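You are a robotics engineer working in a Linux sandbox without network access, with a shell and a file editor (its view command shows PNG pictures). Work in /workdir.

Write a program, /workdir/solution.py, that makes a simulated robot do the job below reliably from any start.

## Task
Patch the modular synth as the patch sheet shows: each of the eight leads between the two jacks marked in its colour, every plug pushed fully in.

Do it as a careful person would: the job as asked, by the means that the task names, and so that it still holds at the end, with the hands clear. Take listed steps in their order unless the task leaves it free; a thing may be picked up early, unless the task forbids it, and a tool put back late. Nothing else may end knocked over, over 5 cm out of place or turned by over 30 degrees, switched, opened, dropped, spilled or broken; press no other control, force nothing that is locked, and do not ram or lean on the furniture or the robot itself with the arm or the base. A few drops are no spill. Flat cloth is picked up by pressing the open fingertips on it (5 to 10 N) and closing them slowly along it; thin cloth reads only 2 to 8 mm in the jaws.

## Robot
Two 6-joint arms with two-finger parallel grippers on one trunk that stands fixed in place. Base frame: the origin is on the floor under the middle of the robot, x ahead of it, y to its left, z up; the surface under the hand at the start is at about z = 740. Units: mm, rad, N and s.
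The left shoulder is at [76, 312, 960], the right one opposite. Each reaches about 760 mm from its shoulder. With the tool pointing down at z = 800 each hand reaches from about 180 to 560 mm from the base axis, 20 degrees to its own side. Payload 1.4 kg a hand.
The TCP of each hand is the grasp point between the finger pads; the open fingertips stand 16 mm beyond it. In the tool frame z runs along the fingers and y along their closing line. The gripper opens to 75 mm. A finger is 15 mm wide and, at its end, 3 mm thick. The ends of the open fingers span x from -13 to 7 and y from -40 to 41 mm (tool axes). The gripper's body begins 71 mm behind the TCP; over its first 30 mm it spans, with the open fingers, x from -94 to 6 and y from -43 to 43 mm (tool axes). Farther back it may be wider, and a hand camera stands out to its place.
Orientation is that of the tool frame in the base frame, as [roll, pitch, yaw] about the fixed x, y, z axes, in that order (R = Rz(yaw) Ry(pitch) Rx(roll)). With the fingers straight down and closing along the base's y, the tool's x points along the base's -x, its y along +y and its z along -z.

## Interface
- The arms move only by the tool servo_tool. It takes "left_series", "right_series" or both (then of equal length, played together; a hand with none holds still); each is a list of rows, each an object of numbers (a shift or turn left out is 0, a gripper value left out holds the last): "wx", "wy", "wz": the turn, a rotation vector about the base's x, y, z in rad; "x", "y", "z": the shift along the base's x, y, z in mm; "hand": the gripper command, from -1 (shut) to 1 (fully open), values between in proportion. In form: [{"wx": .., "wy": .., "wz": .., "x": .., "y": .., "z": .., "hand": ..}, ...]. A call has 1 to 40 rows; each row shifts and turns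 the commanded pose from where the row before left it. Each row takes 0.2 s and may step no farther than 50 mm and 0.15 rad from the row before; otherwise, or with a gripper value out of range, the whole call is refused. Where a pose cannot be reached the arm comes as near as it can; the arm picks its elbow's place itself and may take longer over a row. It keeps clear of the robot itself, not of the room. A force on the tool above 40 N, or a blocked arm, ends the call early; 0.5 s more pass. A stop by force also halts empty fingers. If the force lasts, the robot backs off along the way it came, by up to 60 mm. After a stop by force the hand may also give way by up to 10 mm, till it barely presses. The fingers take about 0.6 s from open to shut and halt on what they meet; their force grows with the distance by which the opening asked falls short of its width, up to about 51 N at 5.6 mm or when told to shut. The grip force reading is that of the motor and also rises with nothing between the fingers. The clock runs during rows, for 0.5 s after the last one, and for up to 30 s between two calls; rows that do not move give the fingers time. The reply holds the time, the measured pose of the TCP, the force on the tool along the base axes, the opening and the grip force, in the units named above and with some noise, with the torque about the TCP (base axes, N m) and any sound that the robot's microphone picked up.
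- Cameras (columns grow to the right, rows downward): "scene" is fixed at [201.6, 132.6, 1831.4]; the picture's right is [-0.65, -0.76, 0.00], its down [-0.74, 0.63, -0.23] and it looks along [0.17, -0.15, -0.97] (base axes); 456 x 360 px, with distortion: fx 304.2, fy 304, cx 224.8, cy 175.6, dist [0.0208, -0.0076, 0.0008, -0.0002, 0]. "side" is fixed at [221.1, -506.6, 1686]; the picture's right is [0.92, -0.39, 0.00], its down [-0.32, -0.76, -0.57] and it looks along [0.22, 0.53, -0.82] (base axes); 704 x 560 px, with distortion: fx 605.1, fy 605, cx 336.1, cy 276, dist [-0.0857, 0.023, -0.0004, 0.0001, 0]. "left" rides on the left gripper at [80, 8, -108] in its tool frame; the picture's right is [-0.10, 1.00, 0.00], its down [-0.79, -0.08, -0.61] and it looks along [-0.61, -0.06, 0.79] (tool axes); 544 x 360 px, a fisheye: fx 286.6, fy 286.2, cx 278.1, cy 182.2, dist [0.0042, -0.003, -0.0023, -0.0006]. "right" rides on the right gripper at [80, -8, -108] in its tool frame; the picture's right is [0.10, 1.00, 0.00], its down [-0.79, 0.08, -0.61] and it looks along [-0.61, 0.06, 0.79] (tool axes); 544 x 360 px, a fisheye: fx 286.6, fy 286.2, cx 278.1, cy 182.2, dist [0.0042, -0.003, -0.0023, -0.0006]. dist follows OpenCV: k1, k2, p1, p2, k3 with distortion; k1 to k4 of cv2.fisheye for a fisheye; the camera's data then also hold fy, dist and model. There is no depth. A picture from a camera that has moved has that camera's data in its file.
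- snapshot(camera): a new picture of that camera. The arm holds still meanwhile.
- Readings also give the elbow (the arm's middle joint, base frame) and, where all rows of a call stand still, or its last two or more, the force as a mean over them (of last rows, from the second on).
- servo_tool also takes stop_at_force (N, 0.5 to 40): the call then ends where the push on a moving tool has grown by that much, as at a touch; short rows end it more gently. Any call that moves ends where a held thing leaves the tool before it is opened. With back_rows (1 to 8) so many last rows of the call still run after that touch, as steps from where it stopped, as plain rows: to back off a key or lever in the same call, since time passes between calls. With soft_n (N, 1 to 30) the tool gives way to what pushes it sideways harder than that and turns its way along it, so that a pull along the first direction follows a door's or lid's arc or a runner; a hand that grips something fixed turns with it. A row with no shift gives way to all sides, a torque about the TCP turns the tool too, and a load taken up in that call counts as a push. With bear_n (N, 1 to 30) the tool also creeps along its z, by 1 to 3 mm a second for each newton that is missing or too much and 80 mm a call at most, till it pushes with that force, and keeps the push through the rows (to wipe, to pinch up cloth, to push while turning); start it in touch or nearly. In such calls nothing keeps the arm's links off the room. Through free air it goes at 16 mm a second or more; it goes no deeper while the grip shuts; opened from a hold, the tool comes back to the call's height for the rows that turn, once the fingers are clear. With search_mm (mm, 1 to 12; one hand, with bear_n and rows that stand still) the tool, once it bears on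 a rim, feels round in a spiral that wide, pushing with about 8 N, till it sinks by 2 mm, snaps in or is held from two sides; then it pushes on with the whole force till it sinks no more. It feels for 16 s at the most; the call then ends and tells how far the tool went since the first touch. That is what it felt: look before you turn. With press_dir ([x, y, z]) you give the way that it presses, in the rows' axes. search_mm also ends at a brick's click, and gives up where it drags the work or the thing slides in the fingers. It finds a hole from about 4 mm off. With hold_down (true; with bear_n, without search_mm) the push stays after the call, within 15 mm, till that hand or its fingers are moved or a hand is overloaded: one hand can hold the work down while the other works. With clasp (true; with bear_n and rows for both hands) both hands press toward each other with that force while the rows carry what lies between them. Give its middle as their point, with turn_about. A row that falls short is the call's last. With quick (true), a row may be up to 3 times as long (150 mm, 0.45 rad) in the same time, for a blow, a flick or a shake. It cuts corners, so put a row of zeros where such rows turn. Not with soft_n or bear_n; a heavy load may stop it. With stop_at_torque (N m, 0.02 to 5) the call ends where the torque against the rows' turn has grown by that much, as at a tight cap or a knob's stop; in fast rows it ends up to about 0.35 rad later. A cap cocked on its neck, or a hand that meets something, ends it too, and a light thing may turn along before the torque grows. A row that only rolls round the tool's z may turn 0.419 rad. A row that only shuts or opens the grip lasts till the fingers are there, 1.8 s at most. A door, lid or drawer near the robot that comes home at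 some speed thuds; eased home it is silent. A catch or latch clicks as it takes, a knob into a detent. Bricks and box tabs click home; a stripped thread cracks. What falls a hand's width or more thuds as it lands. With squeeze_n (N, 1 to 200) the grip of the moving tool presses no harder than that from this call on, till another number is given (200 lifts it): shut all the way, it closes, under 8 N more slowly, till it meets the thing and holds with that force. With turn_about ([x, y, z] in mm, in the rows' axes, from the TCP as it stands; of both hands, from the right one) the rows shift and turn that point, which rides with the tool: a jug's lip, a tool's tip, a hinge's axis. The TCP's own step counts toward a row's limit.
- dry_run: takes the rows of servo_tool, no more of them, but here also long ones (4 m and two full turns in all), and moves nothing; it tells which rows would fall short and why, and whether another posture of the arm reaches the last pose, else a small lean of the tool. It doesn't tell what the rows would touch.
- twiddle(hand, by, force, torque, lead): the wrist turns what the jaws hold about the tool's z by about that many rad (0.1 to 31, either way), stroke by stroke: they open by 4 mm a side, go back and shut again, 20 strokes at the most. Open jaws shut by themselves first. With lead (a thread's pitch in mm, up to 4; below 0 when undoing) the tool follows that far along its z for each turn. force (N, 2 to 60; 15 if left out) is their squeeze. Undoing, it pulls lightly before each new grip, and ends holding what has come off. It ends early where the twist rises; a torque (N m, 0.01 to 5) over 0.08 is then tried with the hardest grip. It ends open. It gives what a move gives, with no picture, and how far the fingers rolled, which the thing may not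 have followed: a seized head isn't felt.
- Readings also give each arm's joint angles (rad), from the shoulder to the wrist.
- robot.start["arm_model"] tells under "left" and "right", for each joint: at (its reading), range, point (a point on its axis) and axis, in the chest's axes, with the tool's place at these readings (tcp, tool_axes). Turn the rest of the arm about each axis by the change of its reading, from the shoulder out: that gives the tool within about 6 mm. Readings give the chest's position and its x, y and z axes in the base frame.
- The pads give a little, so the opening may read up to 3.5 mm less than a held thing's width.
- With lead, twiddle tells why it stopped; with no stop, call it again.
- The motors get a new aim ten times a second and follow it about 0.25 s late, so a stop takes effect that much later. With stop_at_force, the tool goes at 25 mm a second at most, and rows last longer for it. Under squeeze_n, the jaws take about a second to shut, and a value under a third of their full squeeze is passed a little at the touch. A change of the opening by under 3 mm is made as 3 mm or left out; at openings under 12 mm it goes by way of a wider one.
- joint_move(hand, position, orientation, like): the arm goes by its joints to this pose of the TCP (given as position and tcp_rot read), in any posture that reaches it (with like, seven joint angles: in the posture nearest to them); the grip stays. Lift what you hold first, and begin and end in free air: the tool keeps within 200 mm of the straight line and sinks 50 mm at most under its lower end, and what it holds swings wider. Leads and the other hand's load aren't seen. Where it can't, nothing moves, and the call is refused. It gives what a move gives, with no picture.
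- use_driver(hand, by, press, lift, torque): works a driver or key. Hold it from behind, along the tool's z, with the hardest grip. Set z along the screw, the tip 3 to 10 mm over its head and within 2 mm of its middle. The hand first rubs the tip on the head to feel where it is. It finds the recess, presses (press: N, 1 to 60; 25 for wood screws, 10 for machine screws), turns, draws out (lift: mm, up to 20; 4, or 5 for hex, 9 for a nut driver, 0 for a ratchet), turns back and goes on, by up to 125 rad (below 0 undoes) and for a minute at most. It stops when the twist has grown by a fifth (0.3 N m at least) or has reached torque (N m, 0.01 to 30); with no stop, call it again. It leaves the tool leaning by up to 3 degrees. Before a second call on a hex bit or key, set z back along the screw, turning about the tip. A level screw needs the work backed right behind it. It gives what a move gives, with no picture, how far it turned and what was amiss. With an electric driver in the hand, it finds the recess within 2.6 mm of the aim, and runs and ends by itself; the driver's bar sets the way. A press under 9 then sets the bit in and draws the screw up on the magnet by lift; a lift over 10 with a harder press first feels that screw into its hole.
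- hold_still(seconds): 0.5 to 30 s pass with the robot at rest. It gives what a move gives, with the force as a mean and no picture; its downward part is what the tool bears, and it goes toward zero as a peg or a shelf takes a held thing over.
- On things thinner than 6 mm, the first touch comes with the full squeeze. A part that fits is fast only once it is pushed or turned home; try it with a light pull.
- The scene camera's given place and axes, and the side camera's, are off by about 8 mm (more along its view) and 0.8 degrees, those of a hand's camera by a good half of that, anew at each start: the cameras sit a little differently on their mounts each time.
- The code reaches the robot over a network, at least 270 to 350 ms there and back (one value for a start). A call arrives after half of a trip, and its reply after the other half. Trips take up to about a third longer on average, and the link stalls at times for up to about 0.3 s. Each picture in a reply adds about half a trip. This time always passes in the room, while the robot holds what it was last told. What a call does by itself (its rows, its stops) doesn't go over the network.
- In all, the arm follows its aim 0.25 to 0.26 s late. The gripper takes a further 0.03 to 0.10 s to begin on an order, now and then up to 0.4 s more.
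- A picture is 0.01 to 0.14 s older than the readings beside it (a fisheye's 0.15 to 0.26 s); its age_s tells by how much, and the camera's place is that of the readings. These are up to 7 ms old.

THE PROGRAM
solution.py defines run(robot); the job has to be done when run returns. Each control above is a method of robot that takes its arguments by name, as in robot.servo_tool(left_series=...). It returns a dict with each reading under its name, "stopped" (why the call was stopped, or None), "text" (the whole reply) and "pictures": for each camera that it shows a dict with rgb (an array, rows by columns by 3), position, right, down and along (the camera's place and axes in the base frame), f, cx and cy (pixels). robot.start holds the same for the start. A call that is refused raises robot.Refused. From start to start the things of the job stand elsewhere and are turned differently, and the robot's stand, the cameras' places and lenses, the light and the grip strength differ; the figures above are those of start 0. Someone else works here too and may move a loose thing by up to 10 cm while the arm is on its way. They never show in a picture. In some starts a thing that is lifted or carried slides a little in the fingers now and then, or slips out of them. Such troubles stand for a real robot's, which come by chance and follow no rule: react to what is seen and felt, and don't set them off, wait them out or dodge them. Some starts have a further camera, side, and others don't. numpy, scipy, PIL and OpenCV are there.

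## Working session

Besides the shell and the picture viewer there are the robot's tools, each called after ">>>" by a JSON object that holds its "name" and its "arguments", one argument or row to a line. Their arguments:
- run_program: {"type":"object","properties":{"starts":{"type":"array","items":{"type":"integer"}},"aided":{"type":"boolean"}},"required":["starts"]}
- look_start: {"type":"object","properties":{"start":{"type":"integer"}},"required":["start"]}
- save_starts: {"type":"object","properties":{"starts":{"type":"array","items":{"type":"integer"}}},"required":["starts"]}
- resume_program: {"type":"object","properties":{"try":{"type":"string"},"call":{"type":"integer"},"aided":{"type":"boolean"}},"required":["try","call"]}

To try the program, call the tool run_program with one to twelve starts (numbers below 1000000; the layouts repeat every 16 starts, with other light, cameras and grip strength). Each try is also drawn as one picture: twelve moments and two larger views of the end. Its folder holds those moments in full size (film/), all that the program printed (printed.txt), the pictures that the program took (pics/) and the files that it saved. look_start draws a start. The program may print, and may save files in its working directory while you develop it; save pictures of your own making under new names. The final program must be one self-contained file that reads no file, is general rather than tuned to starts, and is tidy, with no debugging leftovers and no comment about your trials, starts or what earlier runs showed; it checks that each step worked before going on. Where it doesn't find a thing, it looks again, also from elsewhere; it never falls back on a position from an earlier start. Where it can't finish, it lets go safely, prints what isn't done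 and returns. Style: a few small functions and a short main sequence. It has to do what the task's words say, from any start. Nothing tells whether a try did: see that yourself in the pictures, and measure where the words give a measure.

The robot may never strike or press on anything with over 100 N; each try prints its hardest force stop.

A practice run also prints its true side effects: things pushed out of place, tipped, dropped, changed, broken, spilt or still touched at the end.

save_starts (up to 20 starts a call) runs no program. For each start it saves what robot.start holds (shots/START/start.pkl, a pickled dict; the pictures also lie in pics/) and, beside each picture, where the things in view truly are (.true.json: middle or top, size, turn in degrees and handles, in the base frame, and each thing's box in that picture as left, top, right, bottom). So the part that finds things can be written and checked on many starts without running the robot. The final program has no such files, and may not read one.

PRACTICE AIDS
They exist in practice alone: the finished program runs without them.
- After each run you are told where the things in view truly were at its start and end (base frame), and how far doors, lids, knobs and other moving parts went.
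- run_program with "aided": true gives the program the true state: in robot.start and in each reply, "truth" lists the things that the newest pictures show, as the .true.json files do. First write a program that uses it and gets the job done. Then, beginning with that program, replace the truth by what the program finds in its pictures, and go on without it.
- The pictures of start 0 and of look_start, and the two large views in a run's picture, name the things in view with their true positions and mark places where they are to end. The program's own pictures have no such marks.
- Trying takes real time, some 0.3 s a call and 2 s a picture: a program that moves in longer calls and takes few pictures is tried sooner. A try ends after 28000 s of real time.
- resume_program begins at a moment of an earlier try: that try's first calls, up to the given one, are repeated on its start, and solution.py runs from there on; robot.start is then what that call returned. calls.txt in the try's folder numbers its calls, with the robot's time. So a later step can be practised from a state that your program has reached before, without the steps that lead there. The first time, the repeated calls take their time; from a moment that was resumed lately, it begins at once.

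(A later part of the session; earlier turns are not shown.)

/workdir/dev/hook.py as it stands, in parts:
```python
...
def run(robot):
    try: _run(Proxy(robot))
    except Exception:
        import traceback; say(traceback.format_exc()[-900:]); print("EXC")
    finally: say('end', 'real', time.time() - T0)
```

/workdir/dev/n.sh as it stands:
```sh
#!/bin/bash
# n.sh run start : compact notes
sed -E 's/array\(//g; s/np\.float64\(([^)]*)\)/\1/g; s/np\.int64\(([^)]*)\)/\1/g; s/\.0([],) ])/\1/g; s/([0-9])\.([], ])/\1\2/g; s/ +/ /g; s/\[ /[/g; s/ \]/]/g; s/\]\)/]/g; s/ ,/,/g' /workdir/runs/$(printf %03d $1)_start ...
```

```bash
cd /workdir; cat dev/t71.py; cat dev/hook.py; cat dev/mk.sh; cat dev/fin.py; cat dev/x0.py; cat dev/lib.py; cat dev/s.sh dev/seg.sh; ls runs 2>/dev/null | tail -30; ls
```

```text
import re,subprocess,sys,glob
# end of each peck: depth, felt; what followed
def lines(r,s): return subprocess.run(['/workdir/dev/n.sh',str(r),str(s)],capture_output=True,text=True).stdout.splitlines()
out=[]
for r in map(int,sys.argv[1].split(',')):
  for d in sorted(glob.glob(f'/workdir/runs/{r:03d}_start*')):
    s=d.split('start')[-1]; cur=[]; up=False; pend=None
    for l in lines(r,s):
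        m=re.match(r'\[(\d+) \d+s\] (\w+) ?(.*)',l)
        if not m: continue
        n,k,t=int(m[1]),m[2],m[3]
        if k=='plan': lean=float(re.search(r'lean (\S+)',t)[1]); up=False
        if k=='push' and not up:
            m=re.match(r'(\w+) \[(\S+) (\S+) (\S+)\].*felt \[(\S+) (\S+) (\S+)\]',t); cur.append((m[1],-float(m[4]),float(m[7])))
        elif cur and k!='heard':
            out.append([r,s,n,lean,cur,k]); cur=[]
        if k=='upright': up=True
        if k in('DONE','SETBACK') and out and out[-1][5]=='upright': out[-1][5]+=k[0]
import numpy as np
D=np.array([o[4][-1][1] for o in out]); print(np.histogram(D,np.arange(-2,12))[0])
for o in out:
    if 2.2<o[4][-1][1]<5.9 or o[5]=='uprightS' or any(c[0]=='0' for c in o[4]): print(*o[:4],' '.join(f"{'?' if a=='0' else ''}{b:.1f}/{c:.0f}" for a,b,c in o[4]),o[5])

# ================================================================ development hooks
import pickle, time, sys
np.set_printoptions(precision=2, suppress=True, linewidth=200)
LOG = open('log.pk', 'wb'); T0 = time.time()
def rec(kind, **kw):
    pickle.dump((kind, Proxy.n, kw), LOG); LOG.flush()
def pack(r):
    r = {k: v for k, v in r.items() if k not in ('arm_model',)}
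    if 'pictures' in r:
        r['pictures'] = {c: dict(p, rgb=cv2.imencode('.png', p['rgb'])[1]) for c, p in r['pictures'].items() if c in SIDE}
    return r
class Proxy:
    n = 0; t = 0; truth = None
    def __init__(s, robot):
        s.robot, s.start, s.Refused = robot, robot.start, robot.Refused; rec('start', r=pack(robot.start))
    def __getattr__(s, name):
        def f(**kw):
            if Proxy.n > CALLS: raise RuntimeError('call cap')
            r = getattr(s.robot, name)(**kw); Proxy.n += 1; Proxy.t = r.get('time', Proxy.t)
            if name == 'snapshot': Proxy.truth = r.get('truth')
            rec('call', name=name, kw=kw, r=pack(r))
            if r.get('stopped') and 'as was asked' not in r['stopped']: say('STOP', r['stopped'][:150])
            if r.get('heard'): say('heard', r['heard'])
            return r
        return f
TXT = open('notes.txt', 'w')
def say(*a):
    print(f'[{Proxy.n} {Proxy.t:.0f}s]', *[round(float(x), 2) if isinstance(x, (float, np.floating)) else x for x in a], file=TXT, flush=True)
def truth(c): return [(t['centre'], t.get('tilt')) for t in Proxy.truth or [] if t['name'].startswith(c) and 'plug' in t['name']]
def state(b):
    return dict(synth=b.synth, sheet=b.sheet, patch=b.patch, plugged=set(b.plugged), edge=b.edge, span=b.span, seen=dict(b.seen), arms={h: dict(offset=a.offset, mount=a.mount, white=a.white) for h, a in b.arms.items()})
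_look = Bench.look
def look(self, arm, *a, **k):
    o = arm.offset.copy(); v = _look(self, arm, *a, **k)
    p, R, _ = forward(arm.hand, v.joints + o); p1, R1 = arm.tool_of(v)
    rec('look', hand=arm.hand, t=v.t, R=v.R, met=v.met, opening=float(arm.read('opening')), moved=p1 - p, state=state(self), caller=sys._getframe(1).f_code.co_name)
    return v
Bench.look = look
_run = run
def run(robot):
    try: _run(Proxy(robot))
    except Exception:
        import traceback; say(traceback.format_exc()[-900:]); print("EXC")
    finally: say('end', 'real', time.time() - T0)
#!/bin/bash
# mk.sh [experiment.py] : builds solution.py with the development hooks
cd /workdir; cat src/[a-z]_*.py $1 dev/hook.py | grep -v '# FINAL' > solution.py; python -m pyflakes solution.py 2>/dev/null | head; python -c "import ast;ast.parse(open('solution.py').read())"
# builds the final, tidy solution.py
import glob,re,ast,sys
src=''.join(open(f).read() for f in sorted(glob.glob('/workdir/src/[a-z]_*.py')))
out=[]
for l in src.splitlines():
    if re.match(r'\s+(say|rec)\(',l) or l.endswith('# DEV'): continue
    out.append(l.replace('  # FINAL',''))
s='\n'.join(out)+'\n'
s=re.sub(r'\n+(# -{20,} .*)\n+(?=[A-Z])',r'\n\n\n\1\n\n',s)
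s=re.sub(r'\n+(# -{20,} .*)\n+(?=def |class )',r'\n\n\n\1\n\n',s)
s=re.sub(r'\n{4,}','\n\n\n',s)
ast.parse(s); open(sys.argv[1] if len(sys.argv)>1 else '/workdir/solution.py','w').write(s)
for i,l in enumerate(s.splitlines(),1):
    if len(l)>120: print('long',i,len(l),l.strip()[:60])
print(len(s.splitlines()),'lines')
CALLS = 2600
import glob,pickle,sys
for f in sorted(glob.glob('/workdir/src/[a-y]_*.py')): exec(compile(open(f).read(),f,'exec'))
np.set_printoptions(precision=2,suppress=True,linewidth=200)
from mont import mont,snaps,rundir
def start(s): return pickle.load(open(f'/workdir/shots/{s}/start.pkl','rb'))
def given(p):
    u,_,v=np.linalg.svd(np.array([p['right'],p['down'],p['along']],float).T); return np.array(p['position'],float),u@v
def rpose(st,h): return np.array(st[h+'_position']),Rotation.from_euler('xyz',st[h+'_tcp_rot']).as_matrix()
def draw(im,uv,s,col=(255,0,0),r=1):
    for u in np.asarray(uv).reshape(-1,2):
        if np.abs(u).max()<5000: cv2.circle(im,tuple(((u+.5)*s*16-8).astype(int)),int(r*16),col,-1,cv2.LINE_AA,4)
    return im
def big(rgb,s): return cv2.resize(np.clip(rgb,0,255).astype(np.uint8),None,fx=s,fy=s,interpolation=cv2.INTER_CUBIC)
class Log:
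    def __init__(s,r):
        s.dir=rundir(r); s.calls={}; s.looks={}; s.recs=[]
        with open(s.dir+'/log.pk','rb') as f:
            while True:
                try: k,n,kw=pickle.load(f)
                except Exception: break
                if k=='start': s.start=kw['r']
                elif k=='call': s.calls[n]=kw
                elif k=='look': s.looks[n]=kw
                else: s.recs.append((k,n,kw))
        s.snaps=[n for n,c in s.calls.items() if c['name']=='snapshot']
    def pic(s,n):
        c=s.calls[n]; p=c['r']['pictures'][c['kw']['camera']]; return dict(p,rgb=cv2.imdecode(p['rgb'],1))
    def view(s,n):
        l=s.looks[n]; a=l['state']['arms'][l['hand']]; v=View(s.pic(n),*a['mount']); v.clear=gripper_mask(v,l['opening']); v.white=a['white']; v.t,v.R,v.met=l['t'],l['R'],l['met']; v.synth=l['state']['synth']; v.mount=a['mount']; return v
    def img(s,n,flip=True):
        im=s.pic(n)['rgb']; im=(im[::-1,::-1] if flip else im).copy(); return cv2.putText(im,s.dir.split('_')[-1][5:]+':'+str(n)+s.calls[n]['kw']['camera'][0],(3,14),0,.5,(255,255,0),1,cv2.LINE_AA)
    def truth(s,n,c): return [(t['centre'],t.get('tilt')) for t in s.calls[n]['r'].get('truth') or [] if t['name'].startswith(c) and 'plug' in t['name']]
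def runs(r): return [f"{r}:{d.split('start')[-1]}" for d in sorted(glob.glob(f'/workdir/runs/{r:03d}_start*'),key=lambda d:int(d.split('start')[-1]))]
say=lambda *a:None; FIRST={c:1 for c in COLOURS}
#!/bin/bash
# s.sh run start : main events only
/workdir/dev/n.sh $1 $2 | grep -E "check synth|take |DONE|SETBACK|STOP|relocate|end real|Error|File|heard [^s]" | sed -E 's/^\[([0-9]+) [0-9]+s\]/\1/; s/SETBACK/!!/; s/DONE [a-z]+ \(.*\) /ok /; s/take //; s/\(([01]), ([0-9]+)\)/\1.\2/; s/ True//' | cut -c1-110 | tr '\n' ';' ; echo
#!/bin/bash
# seg.sh run start from to [grep]
/workdir/dev/n.sh $1 $2 | awk -v a=$3 -v b=$4 '{n=substr($1,2)+0; if(n>=a&&n<=b) print}' | sed -E 's/^\[([0-9]+) [0-9]+s\]/\1/; s/(\.[0-9])[0-9]/\1/g' | grep -E "${5:-.}" | cut -c1-170
021_start0
021_start1
021_start2
021_start3
022_start1
022_start2
022_start4
022_start5
022_start6
022_start7
023_start10
023_start12
023_start14
023_start4
023_start5
023_start6
023_start7
023_start8
024_start1
024_start10
024_start4
024_start7
025_start1
025_start10
025_start5
025_start7
026_start16
026_start18
026_start19
026_start22
dev
pics
runs
shots
solution.py
src
src_ctx4
src_ctx5
src_ctx6
src_ctx7
src_ctx8
start0
v
```

```bash
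cd /workdir; cp -r src src_ctx9; cat > dev/t81.py <<'E'
import re,subprocess,sys,glob
import numpy as np
def lines(r,s): return subprocess.run(['/workdir/dev/n.sh',str(r),str(s)],capture_output=True,text=True).stdout.splitlines()
out=[]
for r in map(int,sys.argv[1].split(',')):
  for d in sorted(glob.glob(f'/workdir/runs/{r:03d}_start*')):
    s=d.split('start')[-1]; cur=[]; up=False; hov=None; o=None
    for l in lines(r,s):
        m=re.match(r'\[(\d+) \d+s\] (\w+) ?(.*)',l)
        if not m: continue
        n,k,t=int(m[1]),m[2],m[3]
        if k=='plan': up=False
        if k=='hover': hov=float(t.strip('[] ').split()[2])
        if k=='push':
            m=re.match(r'(\w+) \[(\S+) (\S+) (\S+)\].*felt \[(\S+) (\S+) (\S+)\]',t)
            (o['up'] if up else cur).append((m[1],-float(m[4]),float(m[7]),float(m[2]),float(m[3])))
        elif cur and k!='heard':
            o=dict(id=f'{r}:{s}:{n}',peck=cur,nxt=k,up=[],res=''); out.append(o); cur=[]
        if k=='upright': up=True
        if k in('DONE','SETBACK') and o and o['nxt']=='upright' and not o['res']: o['res']=k[0]
        if k=='regrip' and o and up and o['up']: o['up'].append(None)
f=lambda c:' '.join('|' if x is None else f"{'?' if x[0]=='0' else ''}{x[1]:.1f}/{x[2]:.0f}" for x in c)
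import pickle; pickle.dump(out,open('/tmp/pecks.pk','wb'))
acc=[o for o in out if o['nxt']=='upright']
print(len(out),len(acc),sum(o['res']=='S' for o in acc))
for o in acc:
    p=o['peck']; gain=p[-1][1]-p[0][1]
    if o['res']=='S' or (gain<1.2) or None in o['up'] : print(o['id'],f(p),'>>',f(o['up'])[:150],o['res'])
E
python dev/t81.py 24,25,26
```

```text
243 172 6
24:1:456 -0.1/5 2.9/5 7.0/7 >> 7.1/7 7.2/7 8.0/13 8.5/18 9.6/21 11.9/23 | 4.8/7 4.9/11 4.9/14 4.9/19 4.9/21 5.0/25 5.0/26 | | | 4.1/5 4.1/9 4.1/10 4.1/15 4.2/20 4.1/22 4.1/27 4.2/25 S
24:1:843 2.2/1 5.6/5 8.6/12 >>  S
24:10:1093 1.5/4 4.9/6 7.7/12 >> 8.5/2 8.9/13 9.0/15 9.5/20 9.7/25 10.0/26 | | | 9.2/4 9.4/5 9.9/13 10.8/15 14.6/17 D
24:4:407 2.4/3 3.8/6 7.0/7 >> 7.1/1 7.1/9 7.4/12 7.7/15 8.4/20 8.8/24 9.5/26 | | 9.5/4 9.6/8 9.8/15 12.9/16 D
24:7:150 1.7/2 3.4/4 6.8/5 >> 6.9/6 7.3/10 8.2/15 9.4/21 9.5/24 10.5/24 11.2/27 | | | | 8.3/2 8.4/10 8.5/13 8.9/15 11.8/19 D
24:7:1375 0.9/3 3.1/3 6.2/5 8.5/10 >> 9.1/6 9.2/9 9.2/11 9.4/18 9.8/19 10.1/23 10.6/26 | | | 10.0/5 10.0/5 10.1/11 10.3/15 10.7/19 14.0/18 D
25:1:323 3.7/4 4.9/8 ?9.6/8 7.6/14 >> 7.1/7 7.8/11 8.4/17 9.3/18 9.7/23 10.6/25 11.7/27 | | 8.0/4 8.1/13 8.1/15 8.1/19 8.2/21 8.2/26 | | | | 9.4/6 9.4/6 9.4/11 9.4/16 9.4/20 9.4/24 9.4/26  S
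25:1:519 1.9/2 7.2/4 >> 8.5/2 8.5/6 8.6/8 8.6/12 8.7/16 8.9/19 9.1/21 9.4/24 9.5/25 | | | | 9.1/7 9.3/8 9.7/12 10.6/16 15.8/18 D
25:1:890 1.6/2 4.7/9 7.3/12 >> 3.5/3 3.6/7 3.8/9 4.4/16 4.7/19 5.3/23 5.6/26 | | 8.0/1 8.0/11 8.2/12 8.7/18 15.0/18 D
25:1:1053 0.9/4 5.0/4 8.7/10 >> 9.3/6 9.5/10 10.3/12 11.3/17 12.1/22 12.2/26 | | | | 5.2/7 5.2/10 5.3/15 5.5/19 5.7/24 6.0/26 11.2/27 D
25:1:1280 1.9/2 2.0/3 4.5/7 8.3/8 >> 6.0/6 6.1/10 6.1/13 6.3/17 6.5/20 6.8/23 7.4/26 | | 7.2/6 7.4/10 7.4/14 10.7/14 D
25:10:617 2.5/3 7.1/4 >> 5.6/4 5.9/8 6.0/15 6.3/18 6.6/22 7.0/25 7.2/26 7.9/29 | | | | 7.6/4 7.7/10 8.0/16 12.8/16 D
25:10:890 3.9/3 6.5/8 >> 6.7/6 7.7/13 8.2/17 8.9/20 9.8/24 10.1/27 | | | 9.5/3 9.5/6 9.7/14 13.3/17 D
25:10:1400 2.9/3 6.7/7 >> 2.2/6 3.0/12 3.7/14 4.2/9 4.4/14 4.5/19 4.5/24 4.6/25 4.7/27 | | | 4.2/4 4.3/9 4.3/12 5.6/14 10.4/18 D
25:5:189 0.5/5 1.3/9 4.5/13 6.7/16 >> 9.2/5 11.6/7 11.6/15 12.2/19 12.1/22 12.9/25 13.2/28 | | | 9.1/2 9.4/5 9.2/9 13.7/11 D
25:5:366 1.3/5 2.6/4 5.0/6 6.0/14 >> 4.4/6 5.4/8 5.9/13 6.0/17 6.4/21 6.6/24 7.0/26 7.6/26 | | | | 7.7/4 7.9/5 8.6/10 12.6/12 D
25:7:414 3.7/3 7.5/6 >> 13.0/3 13.0/7 14.8/12 15.2/17 16.0/20 16.2/23 16.9/24 17.2/28 | | | | 6.1/3 6.1/7 8.5/13 D
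25:7:513 0.3/4 1.8/6 6.0/6 8.1/13 >> 7.3/1 7.3/4 7.4/10 7.5/15 7.9/19 8.4/20 8.7/25 9.2/26 | | 10.3/5 10.4/10 10.4/13 14.9/13 D
26:16:151 1.1/5 3.3/4 7.2/4 >> 8.1/8 8.6/12 9.8/14 10.5/20 10.9/25 11.8/25 12.3/29 | | | 9.0/4 D
26:16:936 6.2/5 6.0/19 >>  S
26:18:433 1.6/3 4.1/3 6.8/6 >> 6.3/6 6.2/9 6.4/15 6.3/17 6.8/21 6.9/24 7.3/25 7.5/30 | | | 8.0/0 8.1/7 8.2/12 9.1/16 D
26:18:1377 5.8/2 6.0/20 >>  S
26:18:2075 0.4/3 2.2/8 3.2/12 3.4/22 >> 4.3/10 4.9/12 5.2/15 5.5/20 5.5/25 5.3/26 | | | | 6.6/3 8.5/5 9.4/10 11.0/14 D
26:19:84 1.5/1 2.3/4 5.1/5 7.6/9 >> 7.0/9 7.3/12 7.8/15 11.0/18 12.5/23 12.6/26 12.6/28 | | | 7.2/6 7.3/10 7.6/14 7.7/19 7.3/22 7.5/25 7.4/26 7.8/33 | | | 7.0/5 7.0/6 7.1/11 7.0/19 7.0/2 S
26:22:527 1.4/1 4.2/13 5.0/14 5.4/15 >> 5.5/6 6.6/13 7.0/17 7.5/21 8.1/25 8.4/26 | | | 8.5/4 8.5/9 8.9/10 9.8/14 D
26:22:1497 -1.7/3 -0.1/7 3.9/6 4.9/4 4.0/5 >> 4.8/2 4.8/5 4.9/10 5.0/16 5.4/20 5.8/21 6.0/26 6.4/26 6.6/29 | | | | 6.7/0 6.9/4 7.3/9 8.7/12 D
```

```bash
cd /workdir; dev/n.sh 24 1 | awk '{n=substr($1,2)+0; if(n>=456&&n<=560) print}' | grep -E "push|SETBACK|heard" | sed -E 's/cmd \[[^]]*\]//' | cut -c1-150 | sed -n '5,9p;13,15p;22,26p'; echo; dev/n.sh 25 1 | awk '{n=substr($1,2)+0; if(n>=323&&n<=420) print}' | grep -E "push|SETBACK|heard" | sed -E 's/cmd \[[^]]*\]//'| cut -c1-150 | sed -n '6,9p;13,15p;20,24p'; cat dev/t80.py
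```

```text
[472 762s] push 189 [-0.62 0.32 -9.64]  felt [-1.8 1.5 20.9] [([514, 95, 807], 2)]
[474 764s] push 189 [-0.85 0.42 -11.92]  felt [-1.7 -0.1 22.6] [([514, 95, 805], 2)]
[475 766s] heard snap
[475 766s] SETBACK next_step ['orange'] a move was stopped
[489 782s] push 195 [2.31 -0.55 -4.81]  felt [1.7 -0.9 7.2] [([513, 95, 803], 1)]
[497 791s] push 196 [2.25 -0.57 -4.91]  felt [0.8 1.1 21.2] [([513, 95, 803], 1)]
[499 793s] push 200 [2.24 -0.61 -4.97]  felt [0.3 -0.8 24.9] [([513, 95, 803], 1)]
[501 795s] push 198 [2.15 -0.52 -4.95]  felt [2.3 -0.7 26.2] [([513, 95, 803], 1)]
[526 823s] push 198 [0.12 0.11 -4.11]  felt [1.8 0 27] [([513, 95, 803], 0)]
[528 825s] push 198 [0.11 0.12 -4.18]  felt [0.6 -0.8 24.7] [([513, 95, 803], 0)]
[530 827s] push 196 [0.18 0.13 -4.19]  felt [2.7 -1.4 33.3] [([513, 95, 803], 0)]
[543 842s] push 192 [-0.54 0.39 -4.82]  felt [-1 -0.1 0.8] [([513, 95, 803], 0)]
[545 844s] push 196 [-0.58 0.45 -4.77]  felt [-0.7 0.2 5.7] [([513, 95, 803], 0)]

[341 532s] push 120 [-0.8 -0.46 -10.57]  felt [-1.3 -0.5 25.2] [([533, -18, 806], 3)]
[343 534s] push 114 [-0.91 -0.61 -11.69]  felt [0.7 0.8 27.1] [([533, -18, 805], 3)]
[344 536s] heard snap
[344 536s] SETBACK next_step ['yellow'] a move was stopped
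[367 570s] push 206 [0.21 -0.28 -8.11]  felt [0.6 -0.4 19.3] []
[369 572s] push 210 [0.19 -0.29 -8.15]  felt [-0.3 0.9 20.8] []
[371 574s] push 205 [0.21 -0.26 -8.16]  felt [3.1 -1.4 26.4] []
[395 601s] push 211 [-1.64 0.67 -9.43]  felt [1.8 -2.4 20.2] []
[397 603s] push 210 [-1.62 0.66 -9.43]  felt [1.8 -1.8 23.8] []
[399 605s] push 215 [-1.63 0.62 -9.45]  felt [-0.3 0.2 25.7] []
[401 607s] push 209 [-1.63 0.66 -9.44]  felt [-1.5 0.6 28.2] []
[403 610s] push 215 [-1.59 0.61 -9.49]  felt [0.4 0 31.9] []
from lib import *
import re,subprocess
rows=[]; ims=[]
for r in sys.argv[1].split(','):
    L=Log(r); txt=subprocess.run(['./n.sh',*r.split(':')],capture_output=True,text=True).stdout.splitlines(); up=False
    for l in txt:
        m=re.match(r'\[(\d+) \d+s\] (\w+) ?(.*)',l)
        if not m: continue
        n,k,t=int(m[1]),m[2],m[3]
        if k=='take': m=re.match(r'(\w+) (\w)\w+ \((\d), (\d+)\)',t); c=m[1]; jack=(int(m[3]),int(m[4])); up=False
        if k=='upright': up=True
        if k=='push' and up and n in L.looks and L.looks[n]['met']:
            d=-float(re.match(r'\w+ \[\S+ \S+ (\S+)\]',t)[1]); z=re.search(r'\[\(\[\S+ \S+ (\d+)\]',t)
            if not z and d<9.5: continue
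            if z and int(z[1])>806: continue
            v=L.view(n); hole=v.synth[0]+v.synth[1]@jack_place(jack); st=colour_strength(v,c)
            s=[float(sample(st,v.project(hole+h*UP+4.5*unit((v.t-hole)*[1,1,0])))) for h in (0.5,1,1.5,2,3)]
            rows.append((int(z[1]) if z else 0,r,n,c,d,s))
for z in (803,804,805,806,0):
    S=np.array([x[5] for x in rows if x[0]==z])
    if len(S): print(z,len(S),'min',S.min(0),'med',np.median(S,0),'max',S.max(0))
for x in rows:
    if x[0] in(0,804,805) and x[5][1]>.3: print(*x[:5],np.round(x[5],1))
```

```bash
cd /workdir; cat dev/t68.py; python dev/t68.py 26 2>&1 | cut -c1-170 | head -120
```

```text
import re,subprocess,sys,glob
# one line per take: grasp, measuring rounds, pecks
def lines(r,s): return subprocess.run(['/workdir/dev/n.sh',str(r),str(s)],capture_output=True,text=True).stdout.splitlines()
r=int(sys.argv[1]); least=int(sys.argv[2]) if len(sys.argv)>2 else 0
for d in sorted(glob.glob(f'/workdir/runs/{r:03d}_start*'),key=lambda d:int(d.split('start')[-1])):
    s=d.split('start')[-1]
    if len(sys.argv)>3 and s not in sys.argv[3].split(','): continue
    cur=None; filled={}; last=''
    for l in lines(r,s):
        m=re.match(r'\[(\d+) \d+s\] (\w+) ?(.*)',l)
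        if not m: continue
        n,k,t=int(m[1]),m[2],m[3]
        if k=='found':
            m=re.match(r'\w+ \[\(\[.*?\], (\S+), (\S+),',t); fo=f'{m[1]}/{m[2]}' if m else ''
        if k=='take':
            m=re.match(r'(\w+) (\w)\w+ \((\d), (\d+)\)',t); c=m[1]; cur=[n,f"{s}:{n} {c[:3]} {m[2]} {'FB'[int(m[3])]}{m[4]}{'*' if c in filled else ''} {fo}"]
        elif cur is None: continue
        elif k=='opening':
            m=re.match(r'(\S+) tip .* slant (\S+) cost.*short (\S+) \S+(?: twist (\S+))?',t); cur[1]+=f" o{m[1]} s{float(m[2]):.0f}"+(f" t{float(m[4]):.0f}" if m[4] and abs(float(m[4]))>8 else '')
        elif k=='held':
            m=re.match(r'(\S+) (\S+) (\S+) \[.*?(\d+)\] \[.*?(\d+)\]',t); cur[1]+=f" |h{float(m[1]):.0f},{float(m[3]):.2f}"+(f" own{m[4]}" if int(m[4])<100 else '')+(f" side{m[5]}" if int(m[5])<100 else '')
        elif k=='side':
            m=re.match(r'(\S+) (\S+) (\S+) tilt (\S+)',t); cur[1]+=f" d{float(m[1]):.1f} a{float(m[2]):.0f} c{float(m[3]):.2f}"
        elif k=='push' and last=='hover': cur[1]+=' P'
        elif k=='upright': cur[1]+=' U'
        elif k in('DONE','SETBACK') and 'nudge' not in t:
            if k=='DONE': filled[c]=1
            if n-cur[0]>=least or k!='DONE': print(cur[1],n-cur[0],'ok' if k=='DONE' else t.split('] ')[-1][-18:])
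            cur=None
        last=k
16:37 red l B2 -90/0 o8.4 s54 |h-1,0.70 d0.2 a0 c0.73 P U 65 ok
16:107 red l F1* 156/43 o8.4 s61 |h-1,0.71 d4.5 a-4 c0.62 P U 83 ok
16:193 yel r B4 93/0 o8 s54 |h-2,0.47 d3.0 a0 c0.16 |h-2,0.48 d3.0 a-2 c0.26 P U 82 ok
16:281 yel l F2* 173/41 o8.4 s60 |h-1,0.58 d0.5 a-3 c0.59 P U 69 ok
16:353 ora r B5 66/0 o8.8 s54 |h-2,0.55 d0.2 a-2 c0.60 P U 65 ok
16:424 ora l F0* 178/42 o8.4 s60 |h-3,0.57 d-0.8 a-2 c0.69 P U 67 ok
16:493 gre l B6 -71/0 o8.4 s59 |h-0,0.64 d0.0 a2 c0.59 P U 64 ok
16:562 gre l F3* -144/47 o8.4 s61 |h-0,0.47 d-0.2 a-2 c0.68 P U 60 ok
16:624 blu l B8 -75/0 o8.4 s55 |h-0,0.55 d-0.5 a2 c0.46 P U 64 ok
16:693 blu r F5* -155/30 o8.4 s61 |h-0,0.51 d-0.2 a0 c0.47 P U 64 ok
16:759 pur r B9 90/0 o8.4 s54 |h-0,0.53 d0.5 a0 c0.45 P U 61 ok
16:826 pur r F7* 138/27 o0 s60 t-31 12 he plug was missed
16:847 pur l F7* 110/17 o8 s59 t-34 |h2,0.37 d-1.5 a8 c0.43 28 jack as it is held
16:893 pur r F7* 94/21 o8.4 s48 |h7,0.27 d5.0 a3 c0.29 P U 49 ug did not snap in
16:1037 pur l F7* 107/15 o8 s71 t-17 15 jack as it is held
16:1070 pur r F7* 100/18 o8 s71 t10 14 jack as it is held
16:1125 bla r F8 91/0 o8.4 s54 |h-2,0.50 d3.0 a-8 c0.37 P U 70 ok
16:1207 bla l B10* -173/44 o8.4 s60 |h-3,0.69 d6.2 a-3 c0.44 P U 67 ok
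16:1276 pin l B11 -99/0 o8.4 s54 |h0,0.56 side70 d1.2 a-3 c0.19 |h0,0.53 side0 |h0,0.51 side0 59 hole was not found
16:1352 pin l B11 -51/0 o8.8 s55 |h-0,0.54 side97 d1.8 a0 c0.29 P U 60 ok
16:1417 pin r F6* -134/30 o8.4 s60 t18 |h1,0.43 d0.8 a-2 c0.47 P U 68 ok
16:1499 pur r F7* -131/0 o8.4 s54 t20 |h5,0.35 d1.5 a0 c0.62 P U 66 ok
18:37 red l B2 -71/0 o8.5 s54 |h0,0.57 d0.2 a0 c0.73 P U 64 ok
18:106 red l F1* -123/30 o8.5 s60 t14 |h2,0.54 d5.0 a-2 c0.49 P U 62 ok
18:171 yel r B4 82/0 o8.5 s54 |h-1,0.66 d1.2 a-3 c0.39 P U 64 ok
18:241 yel l F2* 170/30 o8.5 s60 t-17 |h-1,0.49 d0.5 a4 c0.75 P U 65 ok
18:309 ora r B5 84/0 o8.5 s57 |h-1,0.80 d0.2 a2 c0.55 P U 56 ok
18:371 ora l F0* 136/28 o8.5 s60 |h-3,0.52 d1.2 a-4 c0.63 P P U 113 ok
18:486 gre l B6 -81/0 o8.5 s54 |h-0,0.52 d0.0 a0 c0.60 P U 63 ok
18:554 gre l F3* -146/51 o8.5 s60 |h0,0.46 d0.0 a2 c0.46 P U 60 ok
18:616 blu l B8 -114/0 o8.5 s58 t36 |h4,0.43 d-6.0 a6 c0.55 P U 70 ok
18:691 blu r F5* 165/31 o8.5 s60 |h-0,0.55 d3.2 a0 c0.47 P U 60 ok
18:753 pur r B9 75/0 o8.5 s55 |h1,0.59 d0.5 a0 c0.78 32  is not to be seen
18:802 pur r B9 123/13 o8.2 s54 |h3,0.60 d2.0 a0 c0.65 33  is not to be seen
18:852 pur r B9 -83/0 o8.5 s54 |h0,0.64 d1.0 a-2 c0.66 32  is not to be seen
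18:901 pur r B9 -71/0 o8.2 s54 |h-0,0.68 d1.8 a2 c0.55 35  is not to be seen
18:953 pur r B9 143/0 o8.2 s54 |h2,0.59 own0 |h2,0.60 d2.0 a-3 c0.66 48  is not to be seen
18:1018 pur r B9 138/11 o8.2 s54 |h1,0.72 own0 |h1,0.72 d2.5 a2 c0.55 52  is not to be seen
18:1087 pur r B9 -69/0 o8.5 s54 |h1,0.60 own0 |h1,0.61 d2.0 a-2 c0.63 49  is not to be seen
18:1152 pur r B9 -59/0 o8.2 s54 |h2,0.63 d2.8 a0 c0.62 35  is not to be seen
18:1204 pur r B9 -56/0 o8.2 s54 |h2,0.57 d3.5 a0 c0.61 35  is not to be seen
18:1253 bla r F8 104/0 o8.5 s57 |h-0,0.74 d1.2 a2 c0.56 P U 67 ok
18:1332 bla r B10* 141/33 o8.5 s61 |h-2,0.72 d1.8 a-3 c0.62 P U 51 ug did not snap in
18:1527 bla l B10* 15/19 5 is no longer there
18:1625 bla r B10* 41/25 6 is no longer there
18:1702 bla l B10* 53/33 5 is no longer there
18:1716 pin l F6 -95/0 o8.5 s54 |h-1,0.34 d-0.8 a0 c0.43 P U 61 ok
18:1782 pin r B11* -161/43 o8.5 s61 |h0,0.52 d2.2 a-3 c0.75 P U 68 ok
18:1862 pur r B9 -85/0 o8.5 s55 |h-1,0.71 d0.2 a2 c0.47 39  is not to be seen
18:1918 pur r B9 -60/0 o8.5 s59 |h0,0.64 d0.8 a3 c0.35 P U 77 ok
18:2028 pur r F7* -21/0 o8.5 s54 t-20 |h-2,0.45 d-8.8 a3 c0.27 P U 93 ok
18:2435 bla r B10*  o0 s49 12 he plug was missed
19:36 red l B2 -98/0 o8.7 s57 |h-1,0.68 d0.2 a0 c0.51 P U 129 ug did not snap in
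19:459 red l B2 -104/0 o8.7 s54 |h2,0.69 d0.2 a3 c0.78 P U 70 ok
19:533 red l F1* -109/26 o8.5 s59 |h1,0.62 d-2.2 a0 c0.64 P U 60 ok
19:596 yel r B4 81/0 o8.6 s54 t20 |h2,0.55 d-0.2 a4 c0.32 P U 71 ok
19:673 yel l F2* 121/30 o8.5 s60 |h-2,0.64 d-0.5 a-3 c0.68 P U 67 ok
19:743 ora r B5 85/0 o8.6 s55 |h-2,0.57 d0.2 a0 c0.62 P P U 89 ok
19:838 ora l F0* -156/41 o8.6 s60 |h-2,0.67 d1.2 a-6 c0.71 P U 63 ok
19:903 gre l B6 -101/0 o8.6 s58 |h0,0.62 d0.0 a0 c0.51 P U 72 ok
19:980 gre l F3* -164/35 o8.5 s60 |h-1,0.42 d-0.8 a-4 c0.64 P U 60 ok
19:1042 blu l B8 -51/0 o8.6 s54 t-20 |h4,0.36 d0.2 a2 c0.64 P U 71 ok
19:1118 blu r F5* 163/37 o8.5 s61 |h1,0.52 d4.5 a-4 c0.52 P U 74 ok
19:1194 pur r B9 82/0 o8.6 s55 t20 |h1,0.52 d-0.2 a2 c0.58 P U 64 ok
19:1264 pur r F7* 166/33 o8.5 s60 12 rip is too shallow
19:1291 pur r F7* -116/10 o8.5 s54 t25 |h1,0.45 d-6.2 a14 c0.52 28 jack as it is held
19:1337 pur r F7* -93/-9 o8.5 s52 |h-2,0.51 d3.5 a0 c0.57 P U 68 ok
19:1407 bla r F8 102/0 o8.6 s54 |h-1,0.64 d0.8 a0 c0.54 P U 63 ok
19:1508 bla l B10* 113/11 o8.5 s57 t-33 |h4,0.52 own97 side95 d-6.5 a9 c0.26 29 jack as it is held
19:1552 bla l B10* 87/11 o8.6 s59 t-13 |h3,0.54 side97 d5.2 a6 c0.20 |h3,0.50 side84 d-5.5 a6 c0.38 46 jack as it is held
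19:1619 bla l B10* 85/16 o8.6 s57 |h5,0.28 own95 side94 d0.8 a14 c0.34 28 jack as it is held
19:1668 bla r B10* 121/47 o8.5 s53 |h-0,0.62 d3.8 a-3 c0.63 P U 62 ok
19:1733 pin l B11 -122/0 o8.6 s54 |h-1,0.60 side0 |h-1,0.62 side0 |h-1,0.59 side96 d0.5 a3 c0.39 P U 91 ok
19:1829 pin r F6* 180/36 o8.6 s61 |h-1,0.32 d2.5 a-3 c0.53 P U 78 ok
22:36 red l B2 -92/0 o8.6 s54 |h-2,0.44 d0.5 a2 c0.63 P U 62 ok
22:135 red l F1* -86/22 o8.3 s49 |h1,0.34 d7.8 a-2 c0.53 P U 63 ok
22:201 yel r B4 101/0 o8.6 s59 |h-1,0.64 d0.5 a3 c0.66 P U 62 ok
22:269 yel r F2* -140/38 o8.5 s61 |h0,0.55 d2.0 a-3 c0.62 P U 53 ok
22:351 ora r B5 -87/0 o8.5 s54 |h0,0.70 d1.2 a-3 c0.56 P U 60 ok
22:417 ora l F0* -159/29 o8.3 s58 t-31 |h2,0.33 d-3.2 a15 c0.74 28 jack as it is held
22:461 ora l F0* 100/0 o8.5 s57 t-20 |h-2,0.27 d0.5 a4 c0.48 P P U 109 ok
22:572 gre l B6 -101/0 o8.6 s54 |h-1,0.33 d0.5 a-3 c0.69 P U 69 ok
22:646 gre r F3* -114/0 o8.2 s54 t36 |h6,0.52 d-2.0 a4 c0.55 P U 56 ok
22:762 blu l B8 -108/0 o8.3 s58 |h2,0.36 d1.8 a-3 c0.54 P U 64 ok
22:831 blu r F5* -178/43 o8.5 s61 |h-0,0.48 d1.2 a0 c0.43 P U 69 ok
22:902 pur r B9 80/0 o8.3 s55 |h2,0.55 d1.2 a-2 c0.40 P U 64 ok
22:970 pur r F7* 164/38 o8.5 s61 |h1,0.59 d5.2 a-9 c0.46 P U 64 ok
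22:1036 bla r F8 90/0 o8.6 s54 |h0,0.68 d1.2 a-2 c0.53 P U 68 ok
22:1114 bla r B10* 126/28 o8 s60 t-17 |h2,0.48 d-2.5 a15 c0.55 27 jack as it is held
22:1155 bla r B10* -110/27 o8.3 s48 |h-2,0.64 d1.0 a8 c0.34 P U 65 ok
22:1223 pin l F6 -92/0 o8.6 s54 |h0,0.22 d-0.5 a2 c0.46 P U 70 ok
22:1326 pin r B11* -112/23 o8.3 s54 t22 |h3,0.42 d-7.8 a14 c0.73 28 jack as it is held
22:1369 pin r B11* -101/0 o8.6 s54 |h0,0.47 d-3.2 a4 c0.48 35  is not to be seen
22:1420 pin r B11* -88/0 o8.5 s54 |h0,0.46 d-2.2 a3 c0.46 P P P U 133 ok
```

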